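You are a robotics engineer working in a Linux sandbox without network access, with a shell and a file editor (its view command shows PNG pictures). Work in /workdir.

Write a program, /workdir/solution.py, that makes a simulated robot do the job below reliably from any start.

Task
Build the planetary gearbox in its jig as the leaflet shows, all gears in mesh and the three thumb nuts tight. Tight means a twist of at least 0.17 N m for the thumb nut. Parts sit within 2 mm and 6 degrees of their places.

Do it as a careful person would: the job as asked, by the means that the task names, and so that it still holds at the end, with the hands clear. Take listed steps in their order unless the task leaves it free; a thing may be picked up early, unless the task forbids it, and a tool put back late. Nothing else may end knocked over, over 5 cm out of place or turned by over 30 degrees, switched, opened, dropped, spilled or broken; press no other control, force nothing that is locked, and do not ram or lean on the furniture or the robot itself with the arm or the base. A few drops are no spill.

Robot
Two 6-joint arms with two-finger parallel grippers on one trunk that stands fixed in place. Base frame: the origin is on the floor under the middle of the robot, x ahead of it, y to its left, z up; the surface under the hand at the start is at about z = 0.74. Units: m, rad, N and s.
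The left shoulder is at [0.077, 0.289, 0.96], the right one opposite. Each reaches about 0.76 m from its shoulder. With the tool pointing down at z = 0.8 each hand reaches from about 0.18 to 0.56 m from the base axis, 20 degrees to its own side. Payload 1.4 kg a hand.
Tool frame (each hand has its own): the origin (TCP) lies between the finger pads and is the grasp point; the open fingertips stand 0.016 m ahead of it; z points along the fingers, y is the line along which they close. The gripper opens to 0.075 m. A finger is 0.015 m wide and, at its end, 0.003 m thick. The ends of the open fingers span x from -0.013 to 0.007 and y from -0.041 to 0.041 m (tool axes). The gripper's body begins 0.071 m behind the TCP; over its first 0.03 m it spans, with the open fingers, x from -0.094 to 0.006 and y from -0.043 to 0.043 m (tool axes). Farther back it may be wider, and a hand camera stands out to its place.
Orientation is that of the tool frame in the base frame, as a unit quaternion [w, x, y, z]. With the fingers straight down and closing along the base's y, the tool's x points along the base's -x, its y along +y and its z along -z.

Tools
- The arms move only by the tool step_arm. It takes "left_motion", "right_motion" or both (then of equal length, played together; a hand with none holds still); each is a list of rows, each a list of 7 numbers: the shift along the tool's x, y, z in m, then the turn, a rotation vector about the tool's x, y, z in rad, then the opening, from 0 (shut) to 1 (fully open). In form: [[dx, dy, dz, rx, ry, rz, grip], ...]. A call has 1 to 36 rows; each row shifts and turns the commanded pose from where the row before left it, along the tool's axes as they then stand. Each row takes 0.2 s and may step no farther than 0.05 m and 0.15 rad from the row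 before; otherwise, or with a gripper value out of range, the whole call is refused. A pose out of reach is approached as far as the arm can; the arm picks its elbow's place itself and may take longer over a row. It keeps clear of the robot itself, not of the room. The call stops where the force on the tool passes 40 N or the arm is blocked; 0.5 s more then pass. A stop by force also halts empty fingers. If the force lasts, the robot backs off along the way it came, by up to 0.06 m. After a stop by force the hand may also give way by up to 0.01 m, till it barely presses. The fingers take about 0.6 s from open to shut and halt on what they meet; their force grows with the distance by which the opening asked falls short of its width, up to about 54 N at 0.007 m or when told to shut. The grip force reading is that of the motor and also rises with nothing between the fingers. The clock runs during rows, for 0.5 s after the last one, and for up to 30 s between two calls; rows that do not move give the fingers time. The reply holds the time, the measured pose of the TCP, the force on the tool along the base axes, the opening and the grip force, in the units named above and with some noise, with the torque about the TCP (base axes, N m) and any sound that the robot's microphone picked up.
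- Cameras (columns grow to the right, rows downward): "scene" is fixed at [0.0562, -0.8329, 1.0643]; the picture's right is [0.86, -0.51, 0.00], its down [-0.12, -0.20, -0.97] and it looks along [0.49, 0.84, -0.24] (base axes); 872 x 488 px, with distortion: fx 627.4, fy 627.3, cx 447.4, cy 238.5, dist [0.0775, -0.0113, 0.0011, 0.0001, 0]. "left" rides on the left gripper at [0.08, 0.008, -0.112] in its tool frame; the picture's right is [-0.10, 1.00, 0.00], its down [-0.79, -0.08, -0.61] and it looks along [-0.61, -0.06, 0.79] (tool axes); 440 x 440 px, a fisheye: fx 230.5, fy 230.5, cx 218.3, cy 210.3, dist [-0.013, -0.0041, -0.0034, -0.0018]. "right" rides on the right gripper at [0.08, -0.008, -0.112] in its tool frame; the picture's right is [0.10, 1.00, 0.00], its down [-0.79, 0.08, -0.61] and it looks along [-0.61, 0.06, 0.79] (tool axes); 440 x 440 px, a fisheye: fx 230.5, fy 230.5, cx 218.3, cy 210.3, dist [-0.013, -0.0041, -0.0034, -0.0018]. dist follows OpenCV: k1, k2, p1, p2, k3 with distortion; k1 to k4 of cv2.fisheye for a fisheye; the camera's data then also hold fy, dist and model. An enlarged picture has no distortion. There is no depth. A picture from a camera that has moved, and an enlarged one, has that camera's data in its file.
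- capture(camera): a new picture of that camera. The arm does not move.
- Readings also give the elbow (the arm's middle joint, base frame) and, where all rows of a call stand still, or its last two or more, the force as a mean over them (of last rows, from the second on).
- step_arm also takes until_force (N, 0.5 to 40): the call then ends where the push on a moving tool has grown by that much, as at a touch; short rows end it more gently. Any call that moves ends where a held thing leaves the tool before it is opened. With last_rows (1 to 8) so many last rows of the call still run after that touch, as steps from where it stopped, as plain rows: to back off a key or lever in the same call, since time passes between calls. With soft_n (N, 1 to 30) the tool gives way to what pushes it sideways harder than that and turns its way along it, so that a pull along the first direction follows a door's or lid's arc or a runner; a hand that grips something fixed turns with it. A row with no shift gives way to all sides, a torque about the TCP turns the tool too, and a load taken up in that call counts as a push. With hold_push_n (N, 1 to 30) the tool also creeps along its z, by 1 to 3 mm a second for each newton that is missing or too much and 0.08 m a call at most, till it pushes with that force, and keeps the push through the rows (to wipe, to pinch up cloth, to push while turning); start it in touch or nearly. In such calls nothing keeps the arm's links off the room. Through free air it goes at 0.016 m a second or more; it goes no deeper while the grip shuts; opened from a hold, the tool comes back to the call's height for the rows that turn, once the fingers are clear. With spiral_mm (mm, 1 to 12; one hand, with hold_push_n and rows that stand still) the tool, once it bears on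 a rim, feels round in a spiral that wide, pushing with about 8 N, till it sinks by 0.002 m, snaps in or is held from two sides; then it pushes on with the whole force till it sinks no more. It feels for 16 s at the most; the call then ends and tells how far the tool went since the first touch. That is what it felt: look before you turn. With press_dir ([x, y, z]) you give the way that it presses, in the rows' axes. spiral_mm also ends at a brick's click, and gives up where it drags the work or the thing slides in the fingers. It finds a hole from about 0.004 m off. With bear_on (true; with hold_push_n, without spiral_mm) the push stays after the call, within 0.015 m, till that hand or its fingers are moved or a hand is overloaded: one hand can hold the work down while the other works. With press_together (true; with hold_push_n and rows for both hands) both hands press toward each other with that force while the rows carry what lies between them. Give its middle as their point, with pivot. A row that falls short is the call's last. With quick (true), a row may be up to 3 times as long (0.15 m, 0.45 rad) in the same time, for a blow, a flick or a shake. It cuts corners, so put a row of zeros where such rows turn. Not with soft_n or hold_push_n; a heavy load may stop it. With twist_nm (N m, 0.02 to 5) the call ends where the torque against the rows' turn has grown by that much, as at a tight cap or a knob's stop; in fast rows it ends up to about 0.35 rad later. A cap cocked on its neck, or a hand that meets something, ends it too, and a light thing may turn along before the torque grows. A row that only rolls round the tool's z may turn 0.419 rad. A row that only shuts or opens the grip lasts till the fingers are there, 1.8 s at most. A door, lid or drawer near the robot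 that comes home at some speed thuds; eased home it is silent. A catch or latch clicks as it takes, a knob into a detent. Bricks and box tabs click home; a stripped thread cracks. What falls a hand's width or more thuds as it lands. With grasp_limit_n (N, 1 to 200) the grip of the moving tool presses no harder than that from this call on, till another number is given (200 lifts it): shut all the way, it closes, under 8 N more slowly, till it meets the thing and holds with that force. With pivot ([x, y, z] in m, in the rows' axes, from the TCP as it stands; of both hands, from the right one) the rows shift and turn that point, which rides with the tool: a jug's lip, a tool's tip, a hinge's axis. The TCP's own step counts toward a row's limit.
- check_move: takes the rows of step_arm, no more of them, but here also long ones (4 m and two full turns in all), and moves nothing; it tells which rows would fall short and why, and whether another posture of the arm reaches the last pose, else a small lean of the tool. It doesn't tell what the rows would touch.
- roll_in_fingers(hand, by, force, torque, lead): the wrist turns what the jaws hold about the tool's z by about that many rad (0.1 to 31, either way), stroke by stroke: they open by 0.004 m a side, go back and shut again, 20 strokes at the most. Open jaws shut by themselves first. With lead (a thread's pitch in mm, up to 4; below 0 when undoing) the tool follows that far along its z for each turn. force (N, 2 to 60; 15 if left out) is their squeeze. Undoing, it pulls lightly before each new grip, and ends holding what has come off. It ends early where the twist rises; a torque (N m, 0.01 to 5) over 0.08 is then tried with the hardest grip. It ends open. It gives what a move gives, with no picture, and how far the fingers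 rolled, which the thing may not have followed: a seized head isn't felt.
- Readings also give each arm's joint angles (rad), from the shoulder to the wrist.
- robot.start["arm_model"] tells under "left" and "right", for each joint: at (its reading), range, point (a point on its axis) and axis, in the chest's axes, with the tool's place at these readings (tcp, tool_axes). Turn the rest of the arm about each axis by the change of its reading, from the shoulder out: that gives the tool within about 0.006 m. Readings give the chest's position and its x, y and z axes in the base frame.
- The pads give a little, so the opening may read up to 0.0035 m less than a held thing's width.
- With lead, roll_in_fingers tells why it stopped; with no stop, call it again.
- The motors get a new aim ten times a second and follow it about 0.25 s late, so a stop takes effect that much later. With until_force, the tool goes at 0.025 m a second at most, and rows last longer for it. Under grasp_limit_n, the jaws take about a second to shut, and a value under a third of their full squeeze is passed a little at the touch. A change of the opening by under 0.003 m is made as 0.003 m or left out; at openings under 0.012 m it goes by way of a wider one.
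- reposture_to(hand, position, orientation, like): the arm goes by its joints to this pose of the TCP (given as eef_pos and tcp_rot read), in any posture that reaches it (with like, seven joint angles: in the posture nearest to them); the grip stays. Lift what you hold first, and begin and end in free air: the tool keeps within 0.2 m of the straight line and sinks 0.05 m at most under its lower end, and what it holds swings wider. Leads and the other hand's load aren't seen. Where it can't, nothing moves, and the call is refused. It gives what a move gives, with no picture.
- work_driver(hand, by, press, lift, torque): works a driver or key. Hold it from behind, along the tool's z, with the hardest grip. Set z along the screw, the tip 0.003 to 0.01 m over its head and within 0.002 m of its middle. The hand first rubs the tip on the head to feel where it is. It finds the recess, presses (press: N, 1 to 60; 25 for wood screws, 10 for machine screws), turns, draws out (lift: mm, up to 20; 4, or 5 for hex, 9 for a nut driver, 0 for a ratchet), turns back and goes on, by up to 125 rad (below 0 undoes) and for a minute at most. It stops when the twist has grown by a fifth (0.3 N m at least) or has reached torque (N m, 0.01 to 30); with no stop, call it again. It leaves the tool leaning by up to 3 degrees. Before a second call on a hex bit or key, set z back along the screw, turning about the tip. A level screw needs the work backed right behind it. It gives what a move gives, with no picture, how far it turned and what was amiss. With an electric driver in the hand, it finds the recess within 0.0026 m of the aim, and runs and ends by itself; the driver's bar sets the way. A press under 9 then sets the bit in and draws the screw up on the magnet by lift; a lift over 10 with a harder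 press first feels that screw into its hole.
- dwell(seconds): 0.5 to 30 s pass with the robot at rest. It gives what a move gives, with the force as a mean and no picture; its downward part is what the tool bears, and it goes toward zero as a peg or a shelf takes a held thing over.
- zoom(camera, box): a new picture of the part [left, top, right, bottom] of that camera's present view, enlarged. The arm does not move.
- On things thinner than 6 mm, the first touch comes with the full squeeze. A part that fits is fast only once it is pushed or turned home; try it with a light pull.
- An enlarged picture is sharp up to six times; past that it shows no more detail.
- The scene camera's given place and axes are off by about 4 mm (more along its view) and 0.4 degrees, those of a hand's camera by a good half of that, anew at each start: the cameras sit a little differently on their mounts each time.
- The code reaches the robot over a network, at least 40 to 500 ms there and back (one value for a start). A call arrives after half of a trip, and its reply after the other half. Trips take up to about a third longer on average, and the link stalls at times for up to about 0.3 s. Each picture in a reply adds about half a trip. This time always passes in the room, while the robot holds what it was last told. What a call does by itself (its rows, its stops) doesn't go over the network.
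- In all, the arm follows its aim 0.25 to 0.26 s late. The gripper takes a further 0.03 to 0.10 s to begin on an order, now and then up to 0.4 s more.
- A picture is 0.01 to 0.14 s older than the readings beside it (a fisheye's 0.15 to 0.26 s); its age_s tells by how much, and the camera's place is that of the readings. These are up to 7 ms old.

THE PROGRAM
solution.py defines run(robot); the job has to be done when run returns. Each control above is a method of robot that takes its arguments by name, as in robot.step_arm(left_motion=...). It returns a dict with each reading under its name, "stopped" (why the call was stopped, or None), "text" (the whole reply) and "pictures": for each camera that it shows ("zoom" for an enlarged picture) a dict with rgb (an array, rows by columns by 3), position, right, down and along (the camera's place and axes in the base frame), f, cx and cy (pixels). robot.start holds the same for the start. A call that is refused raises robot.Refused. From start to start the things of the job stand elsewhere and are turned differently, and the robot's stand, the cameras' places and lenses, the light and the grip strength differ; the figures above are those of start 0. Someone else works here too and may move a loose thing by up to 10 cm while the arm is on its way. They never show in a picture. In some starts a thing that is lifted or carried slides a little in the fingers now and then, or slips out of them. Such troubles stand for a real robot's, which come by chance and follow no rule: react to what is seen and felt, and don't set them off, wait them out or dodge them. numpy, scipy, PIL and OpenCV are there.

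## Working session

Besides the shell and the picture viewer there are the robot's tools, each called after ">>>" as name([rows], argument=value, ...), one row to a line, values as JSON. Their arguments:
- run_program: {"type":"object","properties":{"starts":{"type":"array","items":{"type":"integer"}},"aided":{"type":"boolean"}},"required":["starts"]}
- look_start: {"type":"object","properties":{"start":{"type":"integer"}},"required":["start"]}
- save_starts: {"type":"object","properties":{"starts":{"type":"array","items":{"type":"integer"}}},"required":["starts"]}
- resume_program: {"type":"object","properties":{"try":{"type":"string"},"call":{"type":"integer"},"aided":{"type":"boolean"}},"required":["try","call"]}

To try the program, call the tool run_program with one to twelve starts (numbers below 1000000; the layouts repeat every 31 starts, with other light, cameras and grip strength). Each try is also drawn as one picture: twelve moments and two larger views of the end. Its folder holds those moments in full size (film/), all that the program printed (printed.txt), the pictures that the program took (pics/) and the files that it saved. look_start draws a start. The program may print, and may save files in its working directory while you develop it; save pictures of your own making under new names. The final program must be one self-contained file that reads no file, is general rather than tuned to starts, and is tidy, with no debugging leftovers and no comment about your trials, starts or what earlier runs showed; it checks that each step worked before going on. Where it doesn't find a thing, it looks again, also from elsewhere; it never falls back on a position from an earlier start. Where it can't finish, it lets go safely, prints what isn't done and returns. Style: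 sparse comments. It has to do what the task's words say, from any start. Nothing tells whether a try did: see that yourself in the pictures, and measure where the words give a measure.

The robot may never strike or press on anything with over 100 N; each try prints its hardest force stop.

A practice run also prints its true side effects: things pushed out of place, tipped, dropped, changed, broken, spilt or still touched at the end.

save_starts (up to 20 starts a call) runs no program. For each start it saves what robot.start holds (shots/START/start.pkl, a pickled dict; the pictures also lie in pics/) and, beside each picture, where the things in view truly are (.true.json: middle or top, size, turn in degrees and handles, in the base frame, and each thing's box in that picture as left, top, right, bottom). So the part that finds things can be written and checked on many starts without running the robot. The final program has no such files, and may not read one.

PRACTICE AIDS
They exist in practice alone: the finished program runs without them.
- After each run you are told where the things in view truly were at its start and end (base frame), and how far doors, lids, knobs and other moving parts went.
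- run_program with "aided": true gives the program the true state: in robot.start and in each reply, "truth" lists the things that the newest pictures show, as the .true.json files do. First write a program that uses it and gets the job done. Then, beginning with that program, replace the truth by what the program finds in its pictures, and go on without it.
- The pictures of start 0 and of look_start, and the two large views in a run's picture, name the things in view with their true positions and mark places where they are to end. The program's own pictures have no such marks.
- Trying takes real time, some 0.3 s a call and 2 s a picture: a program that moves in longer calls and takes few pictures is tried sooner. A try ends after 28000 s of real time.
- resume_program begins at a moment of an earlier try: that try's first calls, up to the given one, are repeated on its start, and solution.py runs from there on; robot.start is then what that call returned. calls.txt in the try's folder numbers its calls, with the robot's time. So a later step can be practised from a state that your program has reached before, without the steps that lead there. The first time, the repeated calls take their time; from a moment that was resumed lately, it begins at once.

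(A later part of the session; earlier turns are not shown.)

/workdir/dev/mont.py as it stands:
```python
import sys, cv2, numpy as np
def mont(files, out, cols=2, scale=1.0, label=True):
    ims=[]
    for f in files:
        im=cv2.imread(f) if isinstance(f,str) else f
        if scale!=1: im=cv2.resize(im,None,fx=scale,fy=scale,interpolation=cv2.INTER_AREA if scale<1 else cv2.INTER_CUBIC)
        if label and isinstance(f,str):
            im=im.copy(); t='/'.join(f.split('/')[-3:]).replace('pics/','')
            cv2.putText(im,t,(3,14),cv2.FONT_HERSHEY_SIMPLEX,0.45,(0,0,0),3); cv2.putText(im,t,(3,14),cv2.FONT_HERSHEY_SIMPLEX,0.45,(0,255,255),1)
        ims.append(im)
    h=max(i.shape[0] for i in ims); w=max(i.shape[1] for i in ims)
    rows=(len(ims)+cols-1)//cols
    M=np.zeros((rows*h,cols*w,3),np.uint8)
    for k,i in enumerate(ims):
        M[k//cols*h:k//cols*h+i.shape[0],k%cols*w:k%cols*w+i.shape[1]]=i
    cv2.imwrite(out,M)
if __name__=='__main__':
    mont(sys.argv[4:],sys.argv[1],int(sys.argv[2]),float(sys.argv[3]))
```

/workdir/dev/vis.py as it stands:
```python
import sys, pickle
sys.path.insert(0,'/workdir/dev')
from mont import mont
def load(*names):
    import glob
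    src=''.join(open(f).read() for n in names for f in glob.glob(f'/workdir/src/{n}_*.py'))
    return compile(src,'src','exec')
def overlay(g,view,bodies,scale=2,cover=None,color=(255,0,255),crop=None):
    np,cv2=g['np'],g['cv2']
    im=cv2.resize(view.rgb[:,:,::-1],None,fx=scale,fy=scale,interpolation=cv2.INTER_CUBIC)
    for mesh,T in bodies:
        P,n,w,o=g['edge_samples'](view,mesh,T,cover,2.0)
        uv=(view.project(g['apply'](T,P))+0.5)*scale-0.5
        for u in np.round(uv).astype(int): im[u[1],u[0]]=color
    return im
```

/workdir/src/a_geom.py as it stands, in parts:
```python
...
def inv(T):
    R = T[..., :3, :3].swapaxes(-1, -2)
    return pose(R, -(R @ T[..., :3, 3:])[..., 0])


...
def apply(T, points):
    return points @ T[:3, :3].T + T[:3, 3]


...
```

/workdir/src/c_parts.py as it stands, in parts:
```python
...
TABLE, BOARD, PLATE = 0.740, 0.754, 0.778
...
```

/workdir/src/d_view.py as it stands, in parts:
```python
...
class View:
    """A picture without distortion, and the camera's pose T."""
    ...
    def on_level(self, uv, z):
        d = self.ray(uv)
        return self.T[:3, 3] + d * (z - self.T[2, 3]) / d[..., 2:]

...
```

```bash
cd /workdir && cat dev/t17.py dev/truth.py && python dev/t17.py runs/010_start24 && ls runs start0/pics shots/0 shots/0/pics; python dev/truth.py | head -80
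```

```text
from vis import *
exec(load('a','b','c','d'))
D=pickle.load(open(sys.argv[1]+'/log.pkl','rb'))
mont([v['rgb'][:,:,::-1] for v in D['views']],'dev/a.png',5,0.8)
for v in D['views']: print(v['arm'],v['f'],v['T'][:3,3].round(3),v['centre'])
import json, glob
def truth(s):
    out=[]
    for c in ('scene','left','right'):
        for t in json.load(open(f'/workdir/shots/{s}/pics/000_{c}.true.json'))['things']:
            if not any(o['name']==t['name'] and o.get('centre')==t.get('centre') for o in out): out.append(t)
    return out
if __name__=='__main__':
    for s in list(range(34))+[62,63,64]:
        T=truth(s)
        odd=[(t['name'],t['centre'],t['tilt']) for t in T if t['tilt']>2]
        low=[(t['name'],t['centre'][2]) for t in T if t['tilt']<=2 and t['foot_top_z'][0]<0.75]
        print(s,len(T),'TILT',odd,'LOW',low)
    print(set(t['name'] for s in range(31) for t in truth(s)))
right 308.5 [ 0.323 -0.362  1.06 ] [226.2 467. ]
right 309.4 [ 0.434 -0.397  1.022] [231.7 469.8]
right 305.7 [ 0.432 -0.258  1.021] [234.4 466.8]
right 307.5 [ 0.332 -0.253  1.072] [229.  466.9]
right 307.5 [ 0.315 -0.104  1.061] [237.2 469.6]
right 307.5 [ 0.421 -0.125  0.997] [237.2 469.6]
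left 310.9 [0.433 0.223 1.022] [212.3 469.9]
left 308.1 [0.298 0.222 1.059] [212.2 467. ]
left 308.1 [0.292 0.405 1.059] [212.2 467. ]
left 308.1 [0.433 0.361 1.021] [212.2 467. ]
runs:
002_start1
004_start0
005_start0
006_start0
006_start10
006_start14
006_start2
007_start0
007_start2
008_start19
008_start23
009_start19
010_start2
010_start21
010_start24
010_start28
010_start29
010_start3
010_start8
010_start9

shots/0:
pics
start.pkl

shots/0/pics:
000_left.json
000_left.png
000_left.true.json
000_right.json
000_right.png
000_right.true.json
000_scene.json
000_scene.png
000_scene.true.json

start0/pics:
000_left.json
000_left.png
000_right.json
000_right.png
000_scene.json
000_scene.png
0 16 TILT [('ring gear', [0.61, 0.285, 0.764], 15), ('thumb nut', [0.369, -0.39, 0.75], 38)] LOW [('planet gear', 0.746)]
1 16 TILT [('middle sun gear', [0.335, -0.103, 0.753], 90), ('ring gear', [0.572, 0.378, 0.762], 13)] LOW [('planet gear', 0.746)]
2 16 TILT [('middle sun gear', [0.271, -0.074, 0.75], 125), ('input sun gear', [0.408, -0.38, 0.751], 112), ('planet gear', [0.294, 0.256, 0.753], 43)] LOW []
3 16 TILT [('middle sun gear', [0.339, -0.301, 0.759], 42), ('planet gear', [0.347, 0.243, 0.754], 53), ('planet gear', [0.347, 0.027, 0.754], 55)] LOW [('planet gear', 0.746)]
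4 16 TILT [('input sun gear', [0.389, -0.476, 0.751], 112), ('planet gear', [0.326, 0.03, 0.746], 180), ('planet gear', [0.49, 0.278, 0.753], 51)] LOW [('hand crank', 0.754)]
5 16 TILT [('middle sun gear', [0.418, -0.28, 0.75], 126), ('planet gear', [0.448, 0.235, 0.754], 57), ('planet gear', [0.466, 0.377, 0.754], 58)] LOW [('planet gear', 0.746)]
6 16 TILT [('planet gear', [0.447, 0.144, 0.754], 55), ('thumb nut', [0.445, -0.399, 0.75], 38)] LOW [('planet gear', 0.746)]
7 16 TILT [('planet gear', [0.397, 0.049, 0.753], 50), ('hand crank', [0.392, -0.259, 0.763], 28)] LOW [('planet gear', 0.746)]
8 16 TILT [('planet gear', [0.393, -0.001, 0.753], 90), ('ring gear', [0.66, 0.362, 0.76], 13), ('hand crank', [0.371, -0.27, 0.749], 92), ('thumb nut', [0.395, -0.054, 0.75], 38)] LOW [('planet gear', 0.746)]
9 16 TILT [('output carrier', [0.692, -0.188, 0.766], 56), ('middle sun gear', [0.439, -0.353, 0.759], 45), ('planet gear', [0.56, 0.28, 0.753], 41), ('ring gear', [0.663, 0.28, 0.762], 12), ('hand crank', [0.527, -0.45, 0.762], 21), ('thumb nut', [0.445, -0.313, 0.75], 38)] LOW []
10 16 TILT [('output carrier', [0.651, -0.227, 0.773], 56), ('planet gear', [0.397, 0.139, 0.753], 51)] LOW [('planet gear', 0.746)]
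11 16 TILT [('output carrier', [0.626, -0.14, 0.772], 3), ('middle sun gear', [0.367, -0.127, 0.75], 125), ('planet gear', [0.398, 0.156, 0.754], 58), ('ring gear', [0.667, 0.335, 0.758], 12), ('thumb nut', [0.395, -0.24, 0.75], 38)] LOW []
12 16 TILT [('input sun gear', [0.312, -0.286, 0.751], 112), ('hand crank', [0.471, -0.349, 0.761], 27)] LOW [('planet gear', 0.746), ('planet gear', 0.746)]
13 16 TILT [('planet gear', [0.444, 0.169, 0.754], 90), ('planet gear', [0.447, 0.034, 0.754], 56), ('ring gear', [0.661, 0.294, 0.759], 11)] LOW [('input sun gear', 0.756), ('planet gear', 0.746)]
14 16 TILT [('output carrier', [0.57, -0.057, 0.773], 4), ('planet gear', [0.416, 0.43, 0.753], 43), ('thumb nut', [0.345, -0.218, 0.75], 38)] LOW [('input sun gear', 0.756), ('hand crank', 0.754)]
15 16 TILT [('planet gear', [0.444, -0.029, 0.753], 42)] LOW [('planet gear', 0.746), ('thumb nut', 0.747)]
16 16 TILT [('planet gear', [0.446, 0.385, 0.753], 90), ('thumb nut', [0.344, -0.11, 0.75], 36)] LOW [('planet gear', 0.746)]
17 16 TILT [('ring gear', [0.509, 0.24, 0.76], 11)] LOW [('planet gear', 0.746)]
18 16 TILT [('output bearing', [0.45, -0.337, 0.752], 48), ('input sun gear', [0.307, -0.031, 0.751], 114)] LOW []
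19 16 TILT [] LOW [('planet gear', 0.746)]
20 16 TILT [('input sun gear', [0.511, -0.528, 0.751], 112), ('planet gear', [0.691, 0.232, 0.752], 38)] LOW [('planet gear', 0.746)]
21 16 TILT [('planet gear', [0.392, -0.054, 0.753], 90), ('thumb nut', [0.436, -0.489, 0.752], 60)] LOW [('output bearing', 0.744), ('planet gear', 0.746)]
22 16 TILT [('planet gear', [0.447, -0.071, 0.754], 53), ('planet gear', [0.447, 0.164, 0.754], 53), ('planet gear', [0.447, -0.237, 0.754], 50)] LOW [('hand crank', 0.754)]
23 16 TILT [] LOW [('input sun gear', 0.756), ('planet gear', 0.746), ('thumb nut', 0.747)]
24 16 TILT [('output bearing', [0.398, -0.104, 0.752], 47), ('output carrier', [0.639, -0.163, 0.773], 56), ('input sun gear', [0.354, -0.214, 0.751], 112), ('planet gear', [0.394, 0.203, 0.753], 90), ('planet gear', [0.393, 0.135, 0.752], 38), ('ring gear', [0.681, 0.267, 0.763], 12)] LOW [('planet gear', 0.746), ('thumb nut', 0.747)]
25 16 TILT [('output carrier', [0.547, -0.214, 0.773], 56)] LOW [('middle sun gear', 0.754)]
26 16 TILT [('planet gear', [0.446, 0.322, 0.753], 46), ('planet gear', [0.444, 0.076, 0.753], 42)] LOW [('hand crank', 0.754)]
27 16 TILT [('planet gear', [0.391, 0.177, 0.753], 90), ('ring gear', [0.685, 0.31, 0.758], 12)] LOW [('planet gear', 0.746), ('planet gear', 0.746)]
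28 16 TILT [('output bearing', [0.539, -0.435, 0.753], 55), ('ring gear', [0.628, 0.284, 0.761], 13)] LOW [('planet gear', 0.746), ('planet gear', 0.746)]
29 16 TILT [('input sun gear', [0.362, -0.276, 0.751], 112), ('planet gear', [0.396, 0.263, 0.753], 47), ('planet gear', [0.506, 0.295, 0.746], 180), ('ring gear', [0.675, 0.254, 0.76], 11)] LOW [('planet gear', 0.746), ('hand crank', 0.754)]
30 16 TILT [('planet gear', [0.46, 0.282, 0.753], 90), ('planet gear', [0.447, -0.049, 0.754], 54)] LOW [('planet gear', 0.746), ('thumb nut', 0.747)]
31 16 TILT [('ring gear', [0.61, 0.285, 0.764], 15), ('thumb nut', [0.369, -0.39, 0.75], 38)] LOW [('planet gear', 0.746)]
32 16 TILT [('middle sun gear', [0.335, -0.103, 0.753], 90), ('ring gear', [0.572, 0.378, 0.762], 13)] LOW [('planet gear', 0.746)]
33 16 TILT [('middle sun gear', [0.271, -0.074, 0.75], 125), ('input sun gear', [0.408, -0.38, 0.751], 112), ('planet gear', [0.294, 0.256, 0.753], 43)] LOW []
62 16 TILT [('ring gear', [0.61, 0.285, 0.764], 15), ('thumb nut', [0.369, -0.39, 0.75], 38)] LOW [('planet gear', 0.746)]
63 16 TILT [('middle sun gear', [0.335, -0.103, 0.753], 90), ('ring gear', [0.572, 0.378, 0.762], 13)] LOW [('planet gear', 0.746)]
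64 16 TILT [('middle sun gear', [0.271, -0.074, 0.75], 125), ('input sun gear', [0.408, -0.38, 0.751], 112), ('planet gear', [0.294, 0.256, 0.753], 43)] LOW []
{'planet gear', 'thumb nut', 'input sun gear', 'middle sun gear', 'output carrier', 'middle carrier', 'hand crank', 'gearbox spider', 'ring gear', 'output bearing'}
```

View /workdir/start0/pics/000_scene.png

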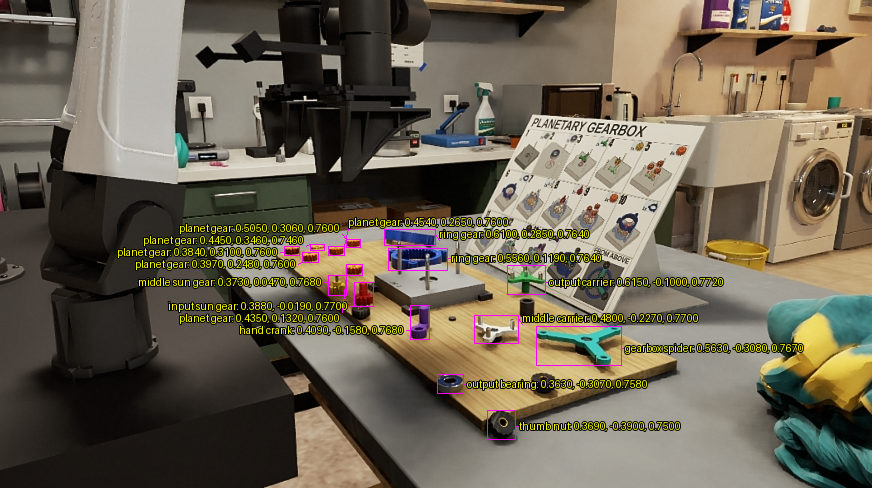

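View /workdir/dev/a.png

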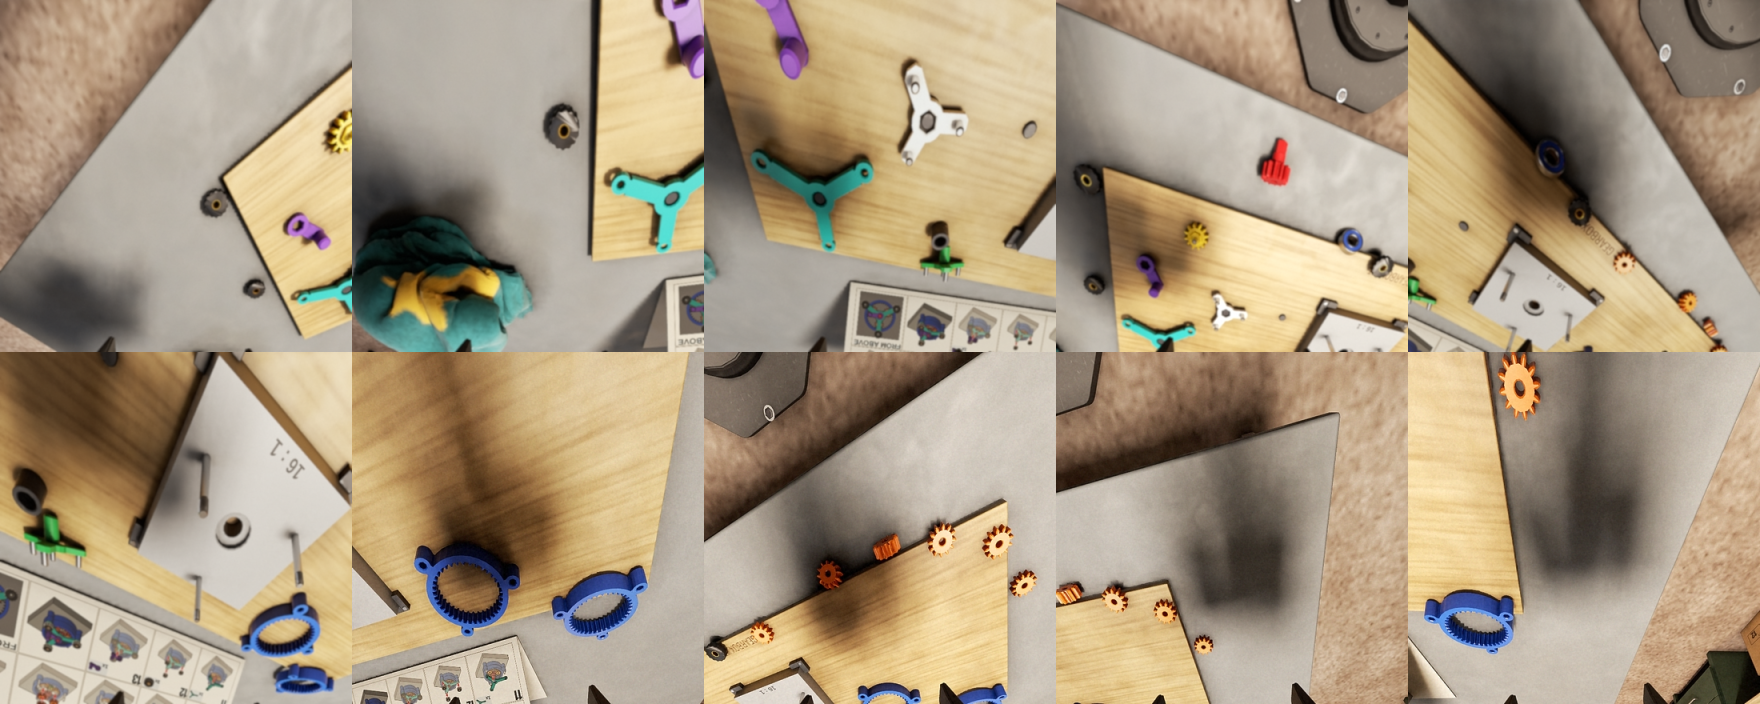

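```bash
cd /workdir && cat > dev/t20.py <<'E'
from vis import *
exec(load('a','b','c','d'))
ims=[]
for s in sys.argv[1:]:
    D=pickle.load(open(f'runs/010_start{s}/log.pkl','rb'))
    for c in D['close']:
        for v in c['views']:
            im=cv2.resize(v['rgb'][:,:,::-1],(160,160),interpolation=cv2.INTER_AREA)
            cv2.putText(im,'%s %d f%d'%(s,c['t']['tilt'],v['f']),(2,12),0,0.4,(255,255,255),1)
            ims.append(im)
mont(ims,'dev/a.png',12,1)
print(D['things'][0], D['things'][-1])
E
cd /workdir && PYTHONPATH=dev python dev/t20.py 2 8 9 28
```

```text
Traceback (most recent call last):
  File "/workdir/dev/t20.py", line 1, in <module>
    from vis import *
  File "/workdir/dev/vis.py", line 3, in <module>
    from mont import mont
  File "/workdir/dev/mont.py", line 1, in <module>
    import sys, cv2, numpy as np
ModuleNotFoundError: No module named 'cv2'
```

View /workdir/dev/a.png

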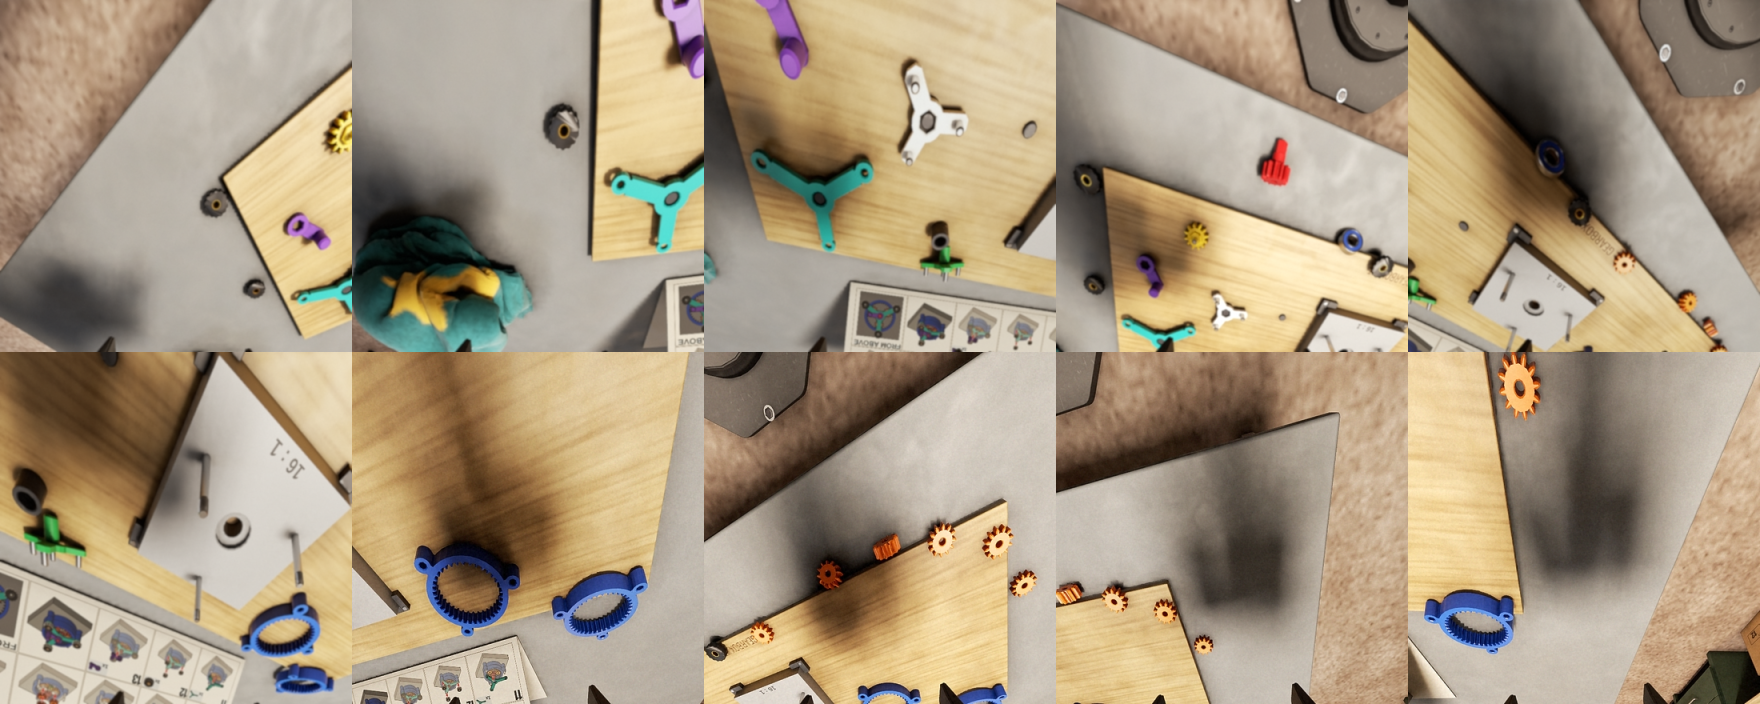

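```bash
cd /workdir && python dev/t20.py 2 8 9 28
```

```text
{'name': 'output bearing', 'centre': [0.539, -0.435, 0.753], 'size': [0.028, 0.028, 0.008], 'yaw': -6.0, 'tilt': 55, 'foot_top_z': [0.738, 0.769]} {'name': 'thumb nut', 'centre': [0.503, -0.207, 0.761], 'size': [0.025, 0.025, 0.014], 'yaw': 43.0, 'tilt': 0, 'foot_top_z': [0.754, 0.768]}
```

View /workdir/dev/a.png

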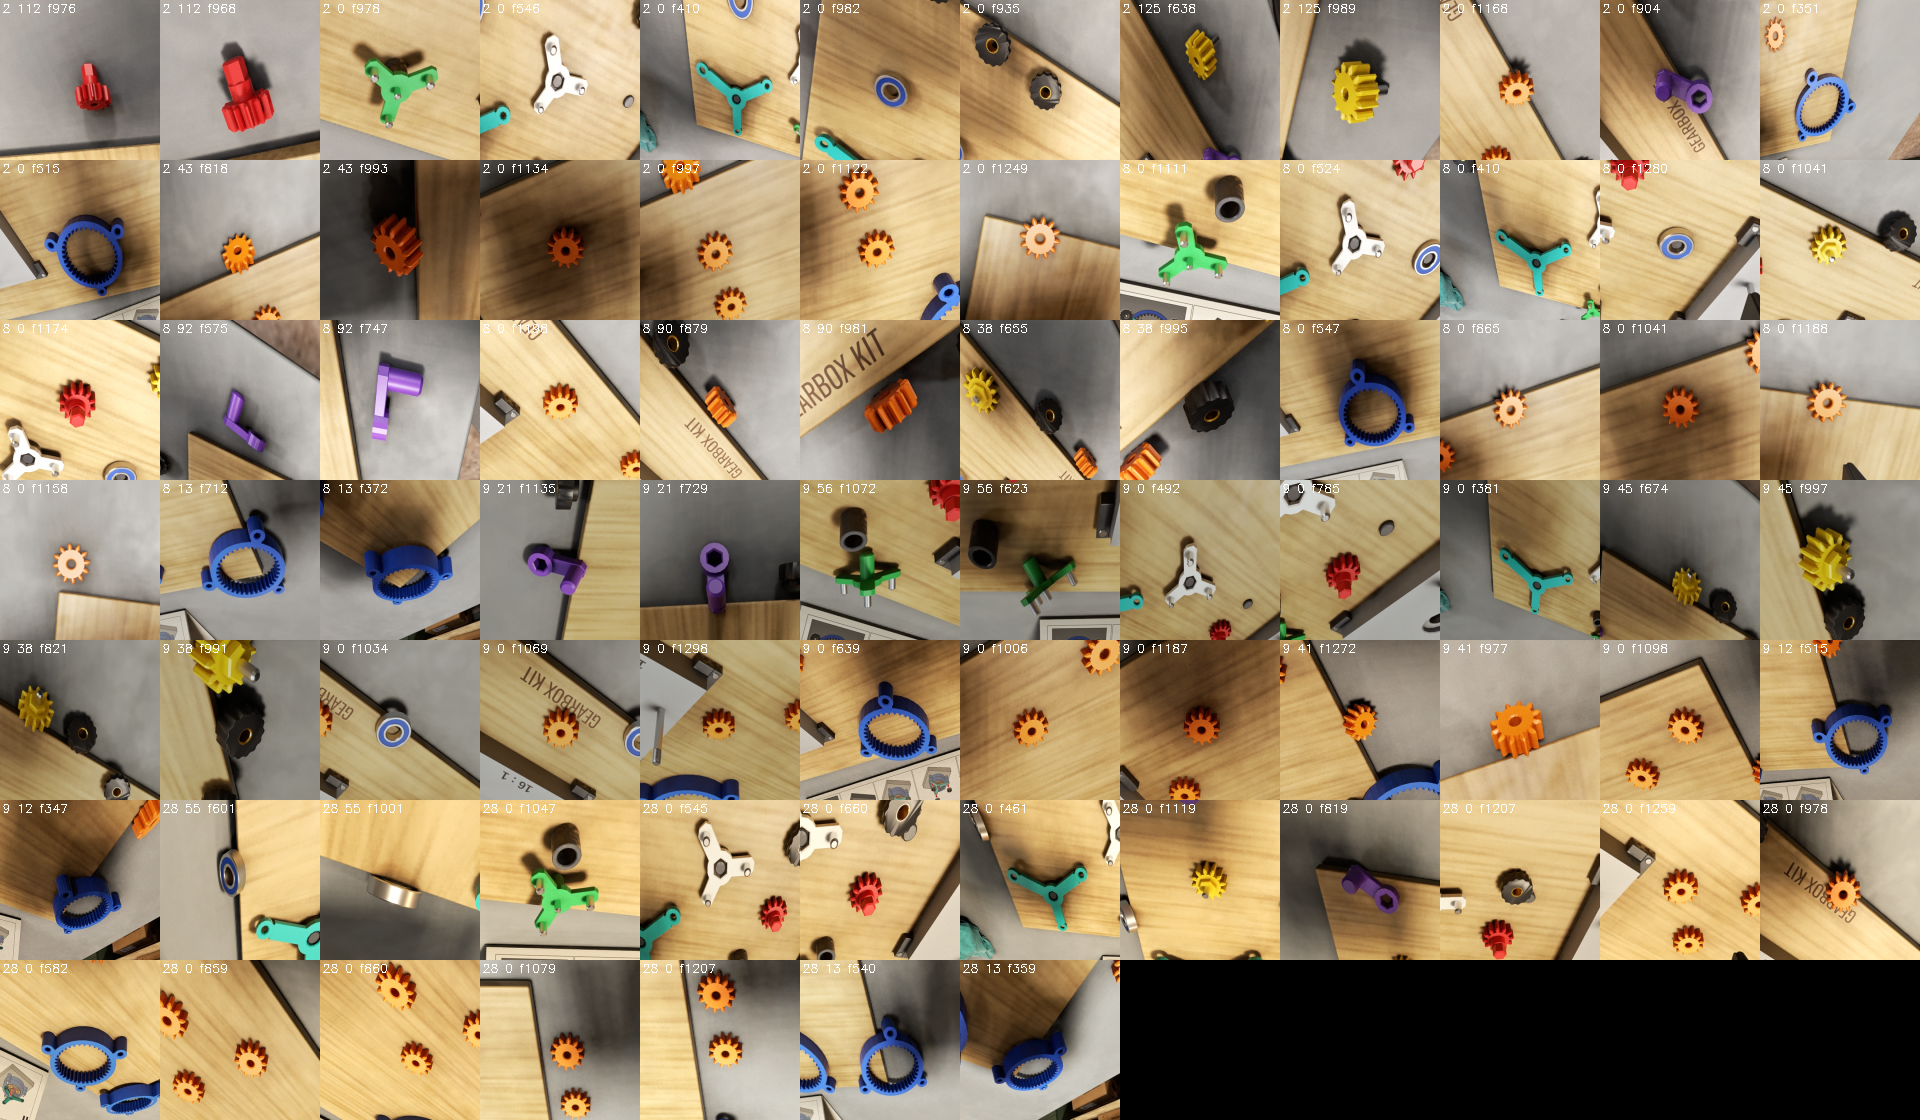

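```bash
cd /workdir && cat > dev/t21.py <<'E'
from vis import *
exec(load('a','b','c','d'))
# background statistics: board and table chroma against brightness, per camera
for s in (2,3,8,9,21,24,28,29):
    D=pickle.load(open(f'runs/010_start{s}/log.pkl','rb'))
    for arm in ('right','left'):
        B=[];Tb=[]
        for v in D['views']:
            if v['arm']!=arm: continue
            w=View(v['rgb'],v['f'],*v['centre'],v['T'])
            uv=np.stack(np.meshgrid(np.arange(0,w.w,4),np.arange(0,w.h,4)),-1).reshape(-1,2)
            P=apply(inv(D['jig']),w.on_level(uv,BOARD))
            c=cv2.GaussianBlur(v['rgb'].astype(np.float32),(0,0),1.2)[uv[:,1],uv[:,0]]
            onb=(abs(P[:,0])<0.12)&(abs(P[:,1])<0.33)&(abs(P[:,1])>0.1)
            ont=((abs(P[:,0]+0.18)<0.03)&(abs(P[:,1])<0.4))|((abs(P[:,0])<0.13)&(abs(abs(P[:,1])-0.4)<0.03))
            B.append(c[onb]);Tb.append(c[ont])
        out=''
        for name,C in (('board',np.vstack(B)),('table',np.vstack(Tb))):
            L=np.log(C+15); a=L[:,0]-L[:,1]; b=L[:,1]-L[:,2]
            out+=' '+name
            for lo,hi in ((30,70),(70,120),(120,170),(170,220),(220,256)):
                m=(C[:,1]>=lo)&(C[:,1]<hi)
                out+=' (%.2f %.2f)'%(np.median(a[m]),np.median(b[m])) if m.sum()>200 else ' (---- ----)'
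        print(s,arm[0],out)
E
python dev/t21.py
```

```text
2 r  board (0.16 0.36) (0.25 0.40) (0.20 0.38) (0.12 0.29) (0.09 0.17) table (0.08 0.04) (0.04 0.03) (0.04 0.04) (0.03 0.03) (---- ----)
2 l  board (0.27 0.39) (0.26 0.37) (0.20 0.35) (0.12 0.27) (0.08 0.18) table (0.05 0.06) (0.05 0.06) (0.03 0.05) (0.02 0.03) (---- ----)
3 r  board (0.18 -0.00) (0.23 0.36) (0.20 0.35) (0.11 0.28) (0.08 0.19) table (---- ----) (0.00 0.00) (0.01 0.01) (0.01 0.01) (---- ----)
3 l  board (0.17 -0.10) (0.26 0.37) (0.19 0.34) (0.14 0.29) (---- ----) table (0.07 0.07) (0.05 0.05) (0.04 0.04) (0.03 0.03) (---- ----)
8 r  board (0.14 0.19) (0.24 0.39) (0.19 0.38) (0.11 0.28) (0.07 0.20) table (0.06 0.02) (0.02 0.02) (0.02 0.03) (0.01 0.02) (---- ----)
8 l  board (0.25 0.37) (0.25 0.38) (0.16 0.35) (0.10 0.25) (---- ----) table (---- ----) (0.04 0.05) (0.03 0.04) (0.01 0.02) (---- ----)
9 r  board (0.25 0.39) (0.23 0.42) (0.12 0.36) (0.08 0.24) (---- ----) table (0.02 0.04) (0.03 0.06) (0.01 0.05) (---- ----) (---- ----)
9 l  board (0.33 0.48) (0.30 0.45) (0.20 0.43) (0.16 0.38) (---- ----) table (0.09 0.11) (0.09 0.11) (0.06 0.09) (0.05 0.08) (---- ----)
21 r  board (0.25 0.16) (0.27 0.40) (0.19 0.38) (0.12 0.32) (-0.01 0.02) table (0.06 0.04) (0.05 0.04) (0.04 0.03) (0.03 0.03) (---- ----)
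21 l  board (---- ----) (---- ----) (0.15 0.12) (0.17 0.36) (---- ----) table (0.11 0.09) (0.10 0.09) (0.09 0.08) (0.07 0.07) (---- ----)
24 r  board (0.29 0.42) (0.27 0.40) (0.18 0.40) (0.11 0.28) (0.07 0.19) table (0.07 0.07) (0.06 0.07) (0.05 0.07) (0.03 0.05) (---- ----)
24 l  board (0.33 0.48) (0.30 0.44) (0.21 0.40) (0.12 0.30) (0.10 0.25) table (0.10 0.10) (0.09 0.10) (0.07 0.09) (0.04 0.06) (---- ----)
28 r  board (0.30 0.46) (0.29 0.48) (0.22 0.46) (0.15 0.38) (0.11 0.27) table (0.09 0.15) (0.07 0.14) (0.07 0.13) (0.06 0.12) (---- ----)
28 l  board (---- ----) (---- ----) (---- ----) (0.11 0.31) (0.09 0.26) table (0.07 0.11) (0.05 0.09) (0.04 0.08) (0.01 0.04) (---- ----)
29 r  board (0.30 0.49) (0.27 0.47) (0.17 0.44) (0.11 0.31) (0.08 0.21) table (0.07 0.09) (0.06 0.09) (0.04 0.07) (0.03 0.06) (---- ----)
29 l  board (0.33 0.50) (0.30 0.47) (0.25 0.42) (0.15 0.37) (0.09 0.29) table (0.09 0.12) (0.07 0.11) (0.06 0.09) (0.03 0.06) (0.03 0.05)
```

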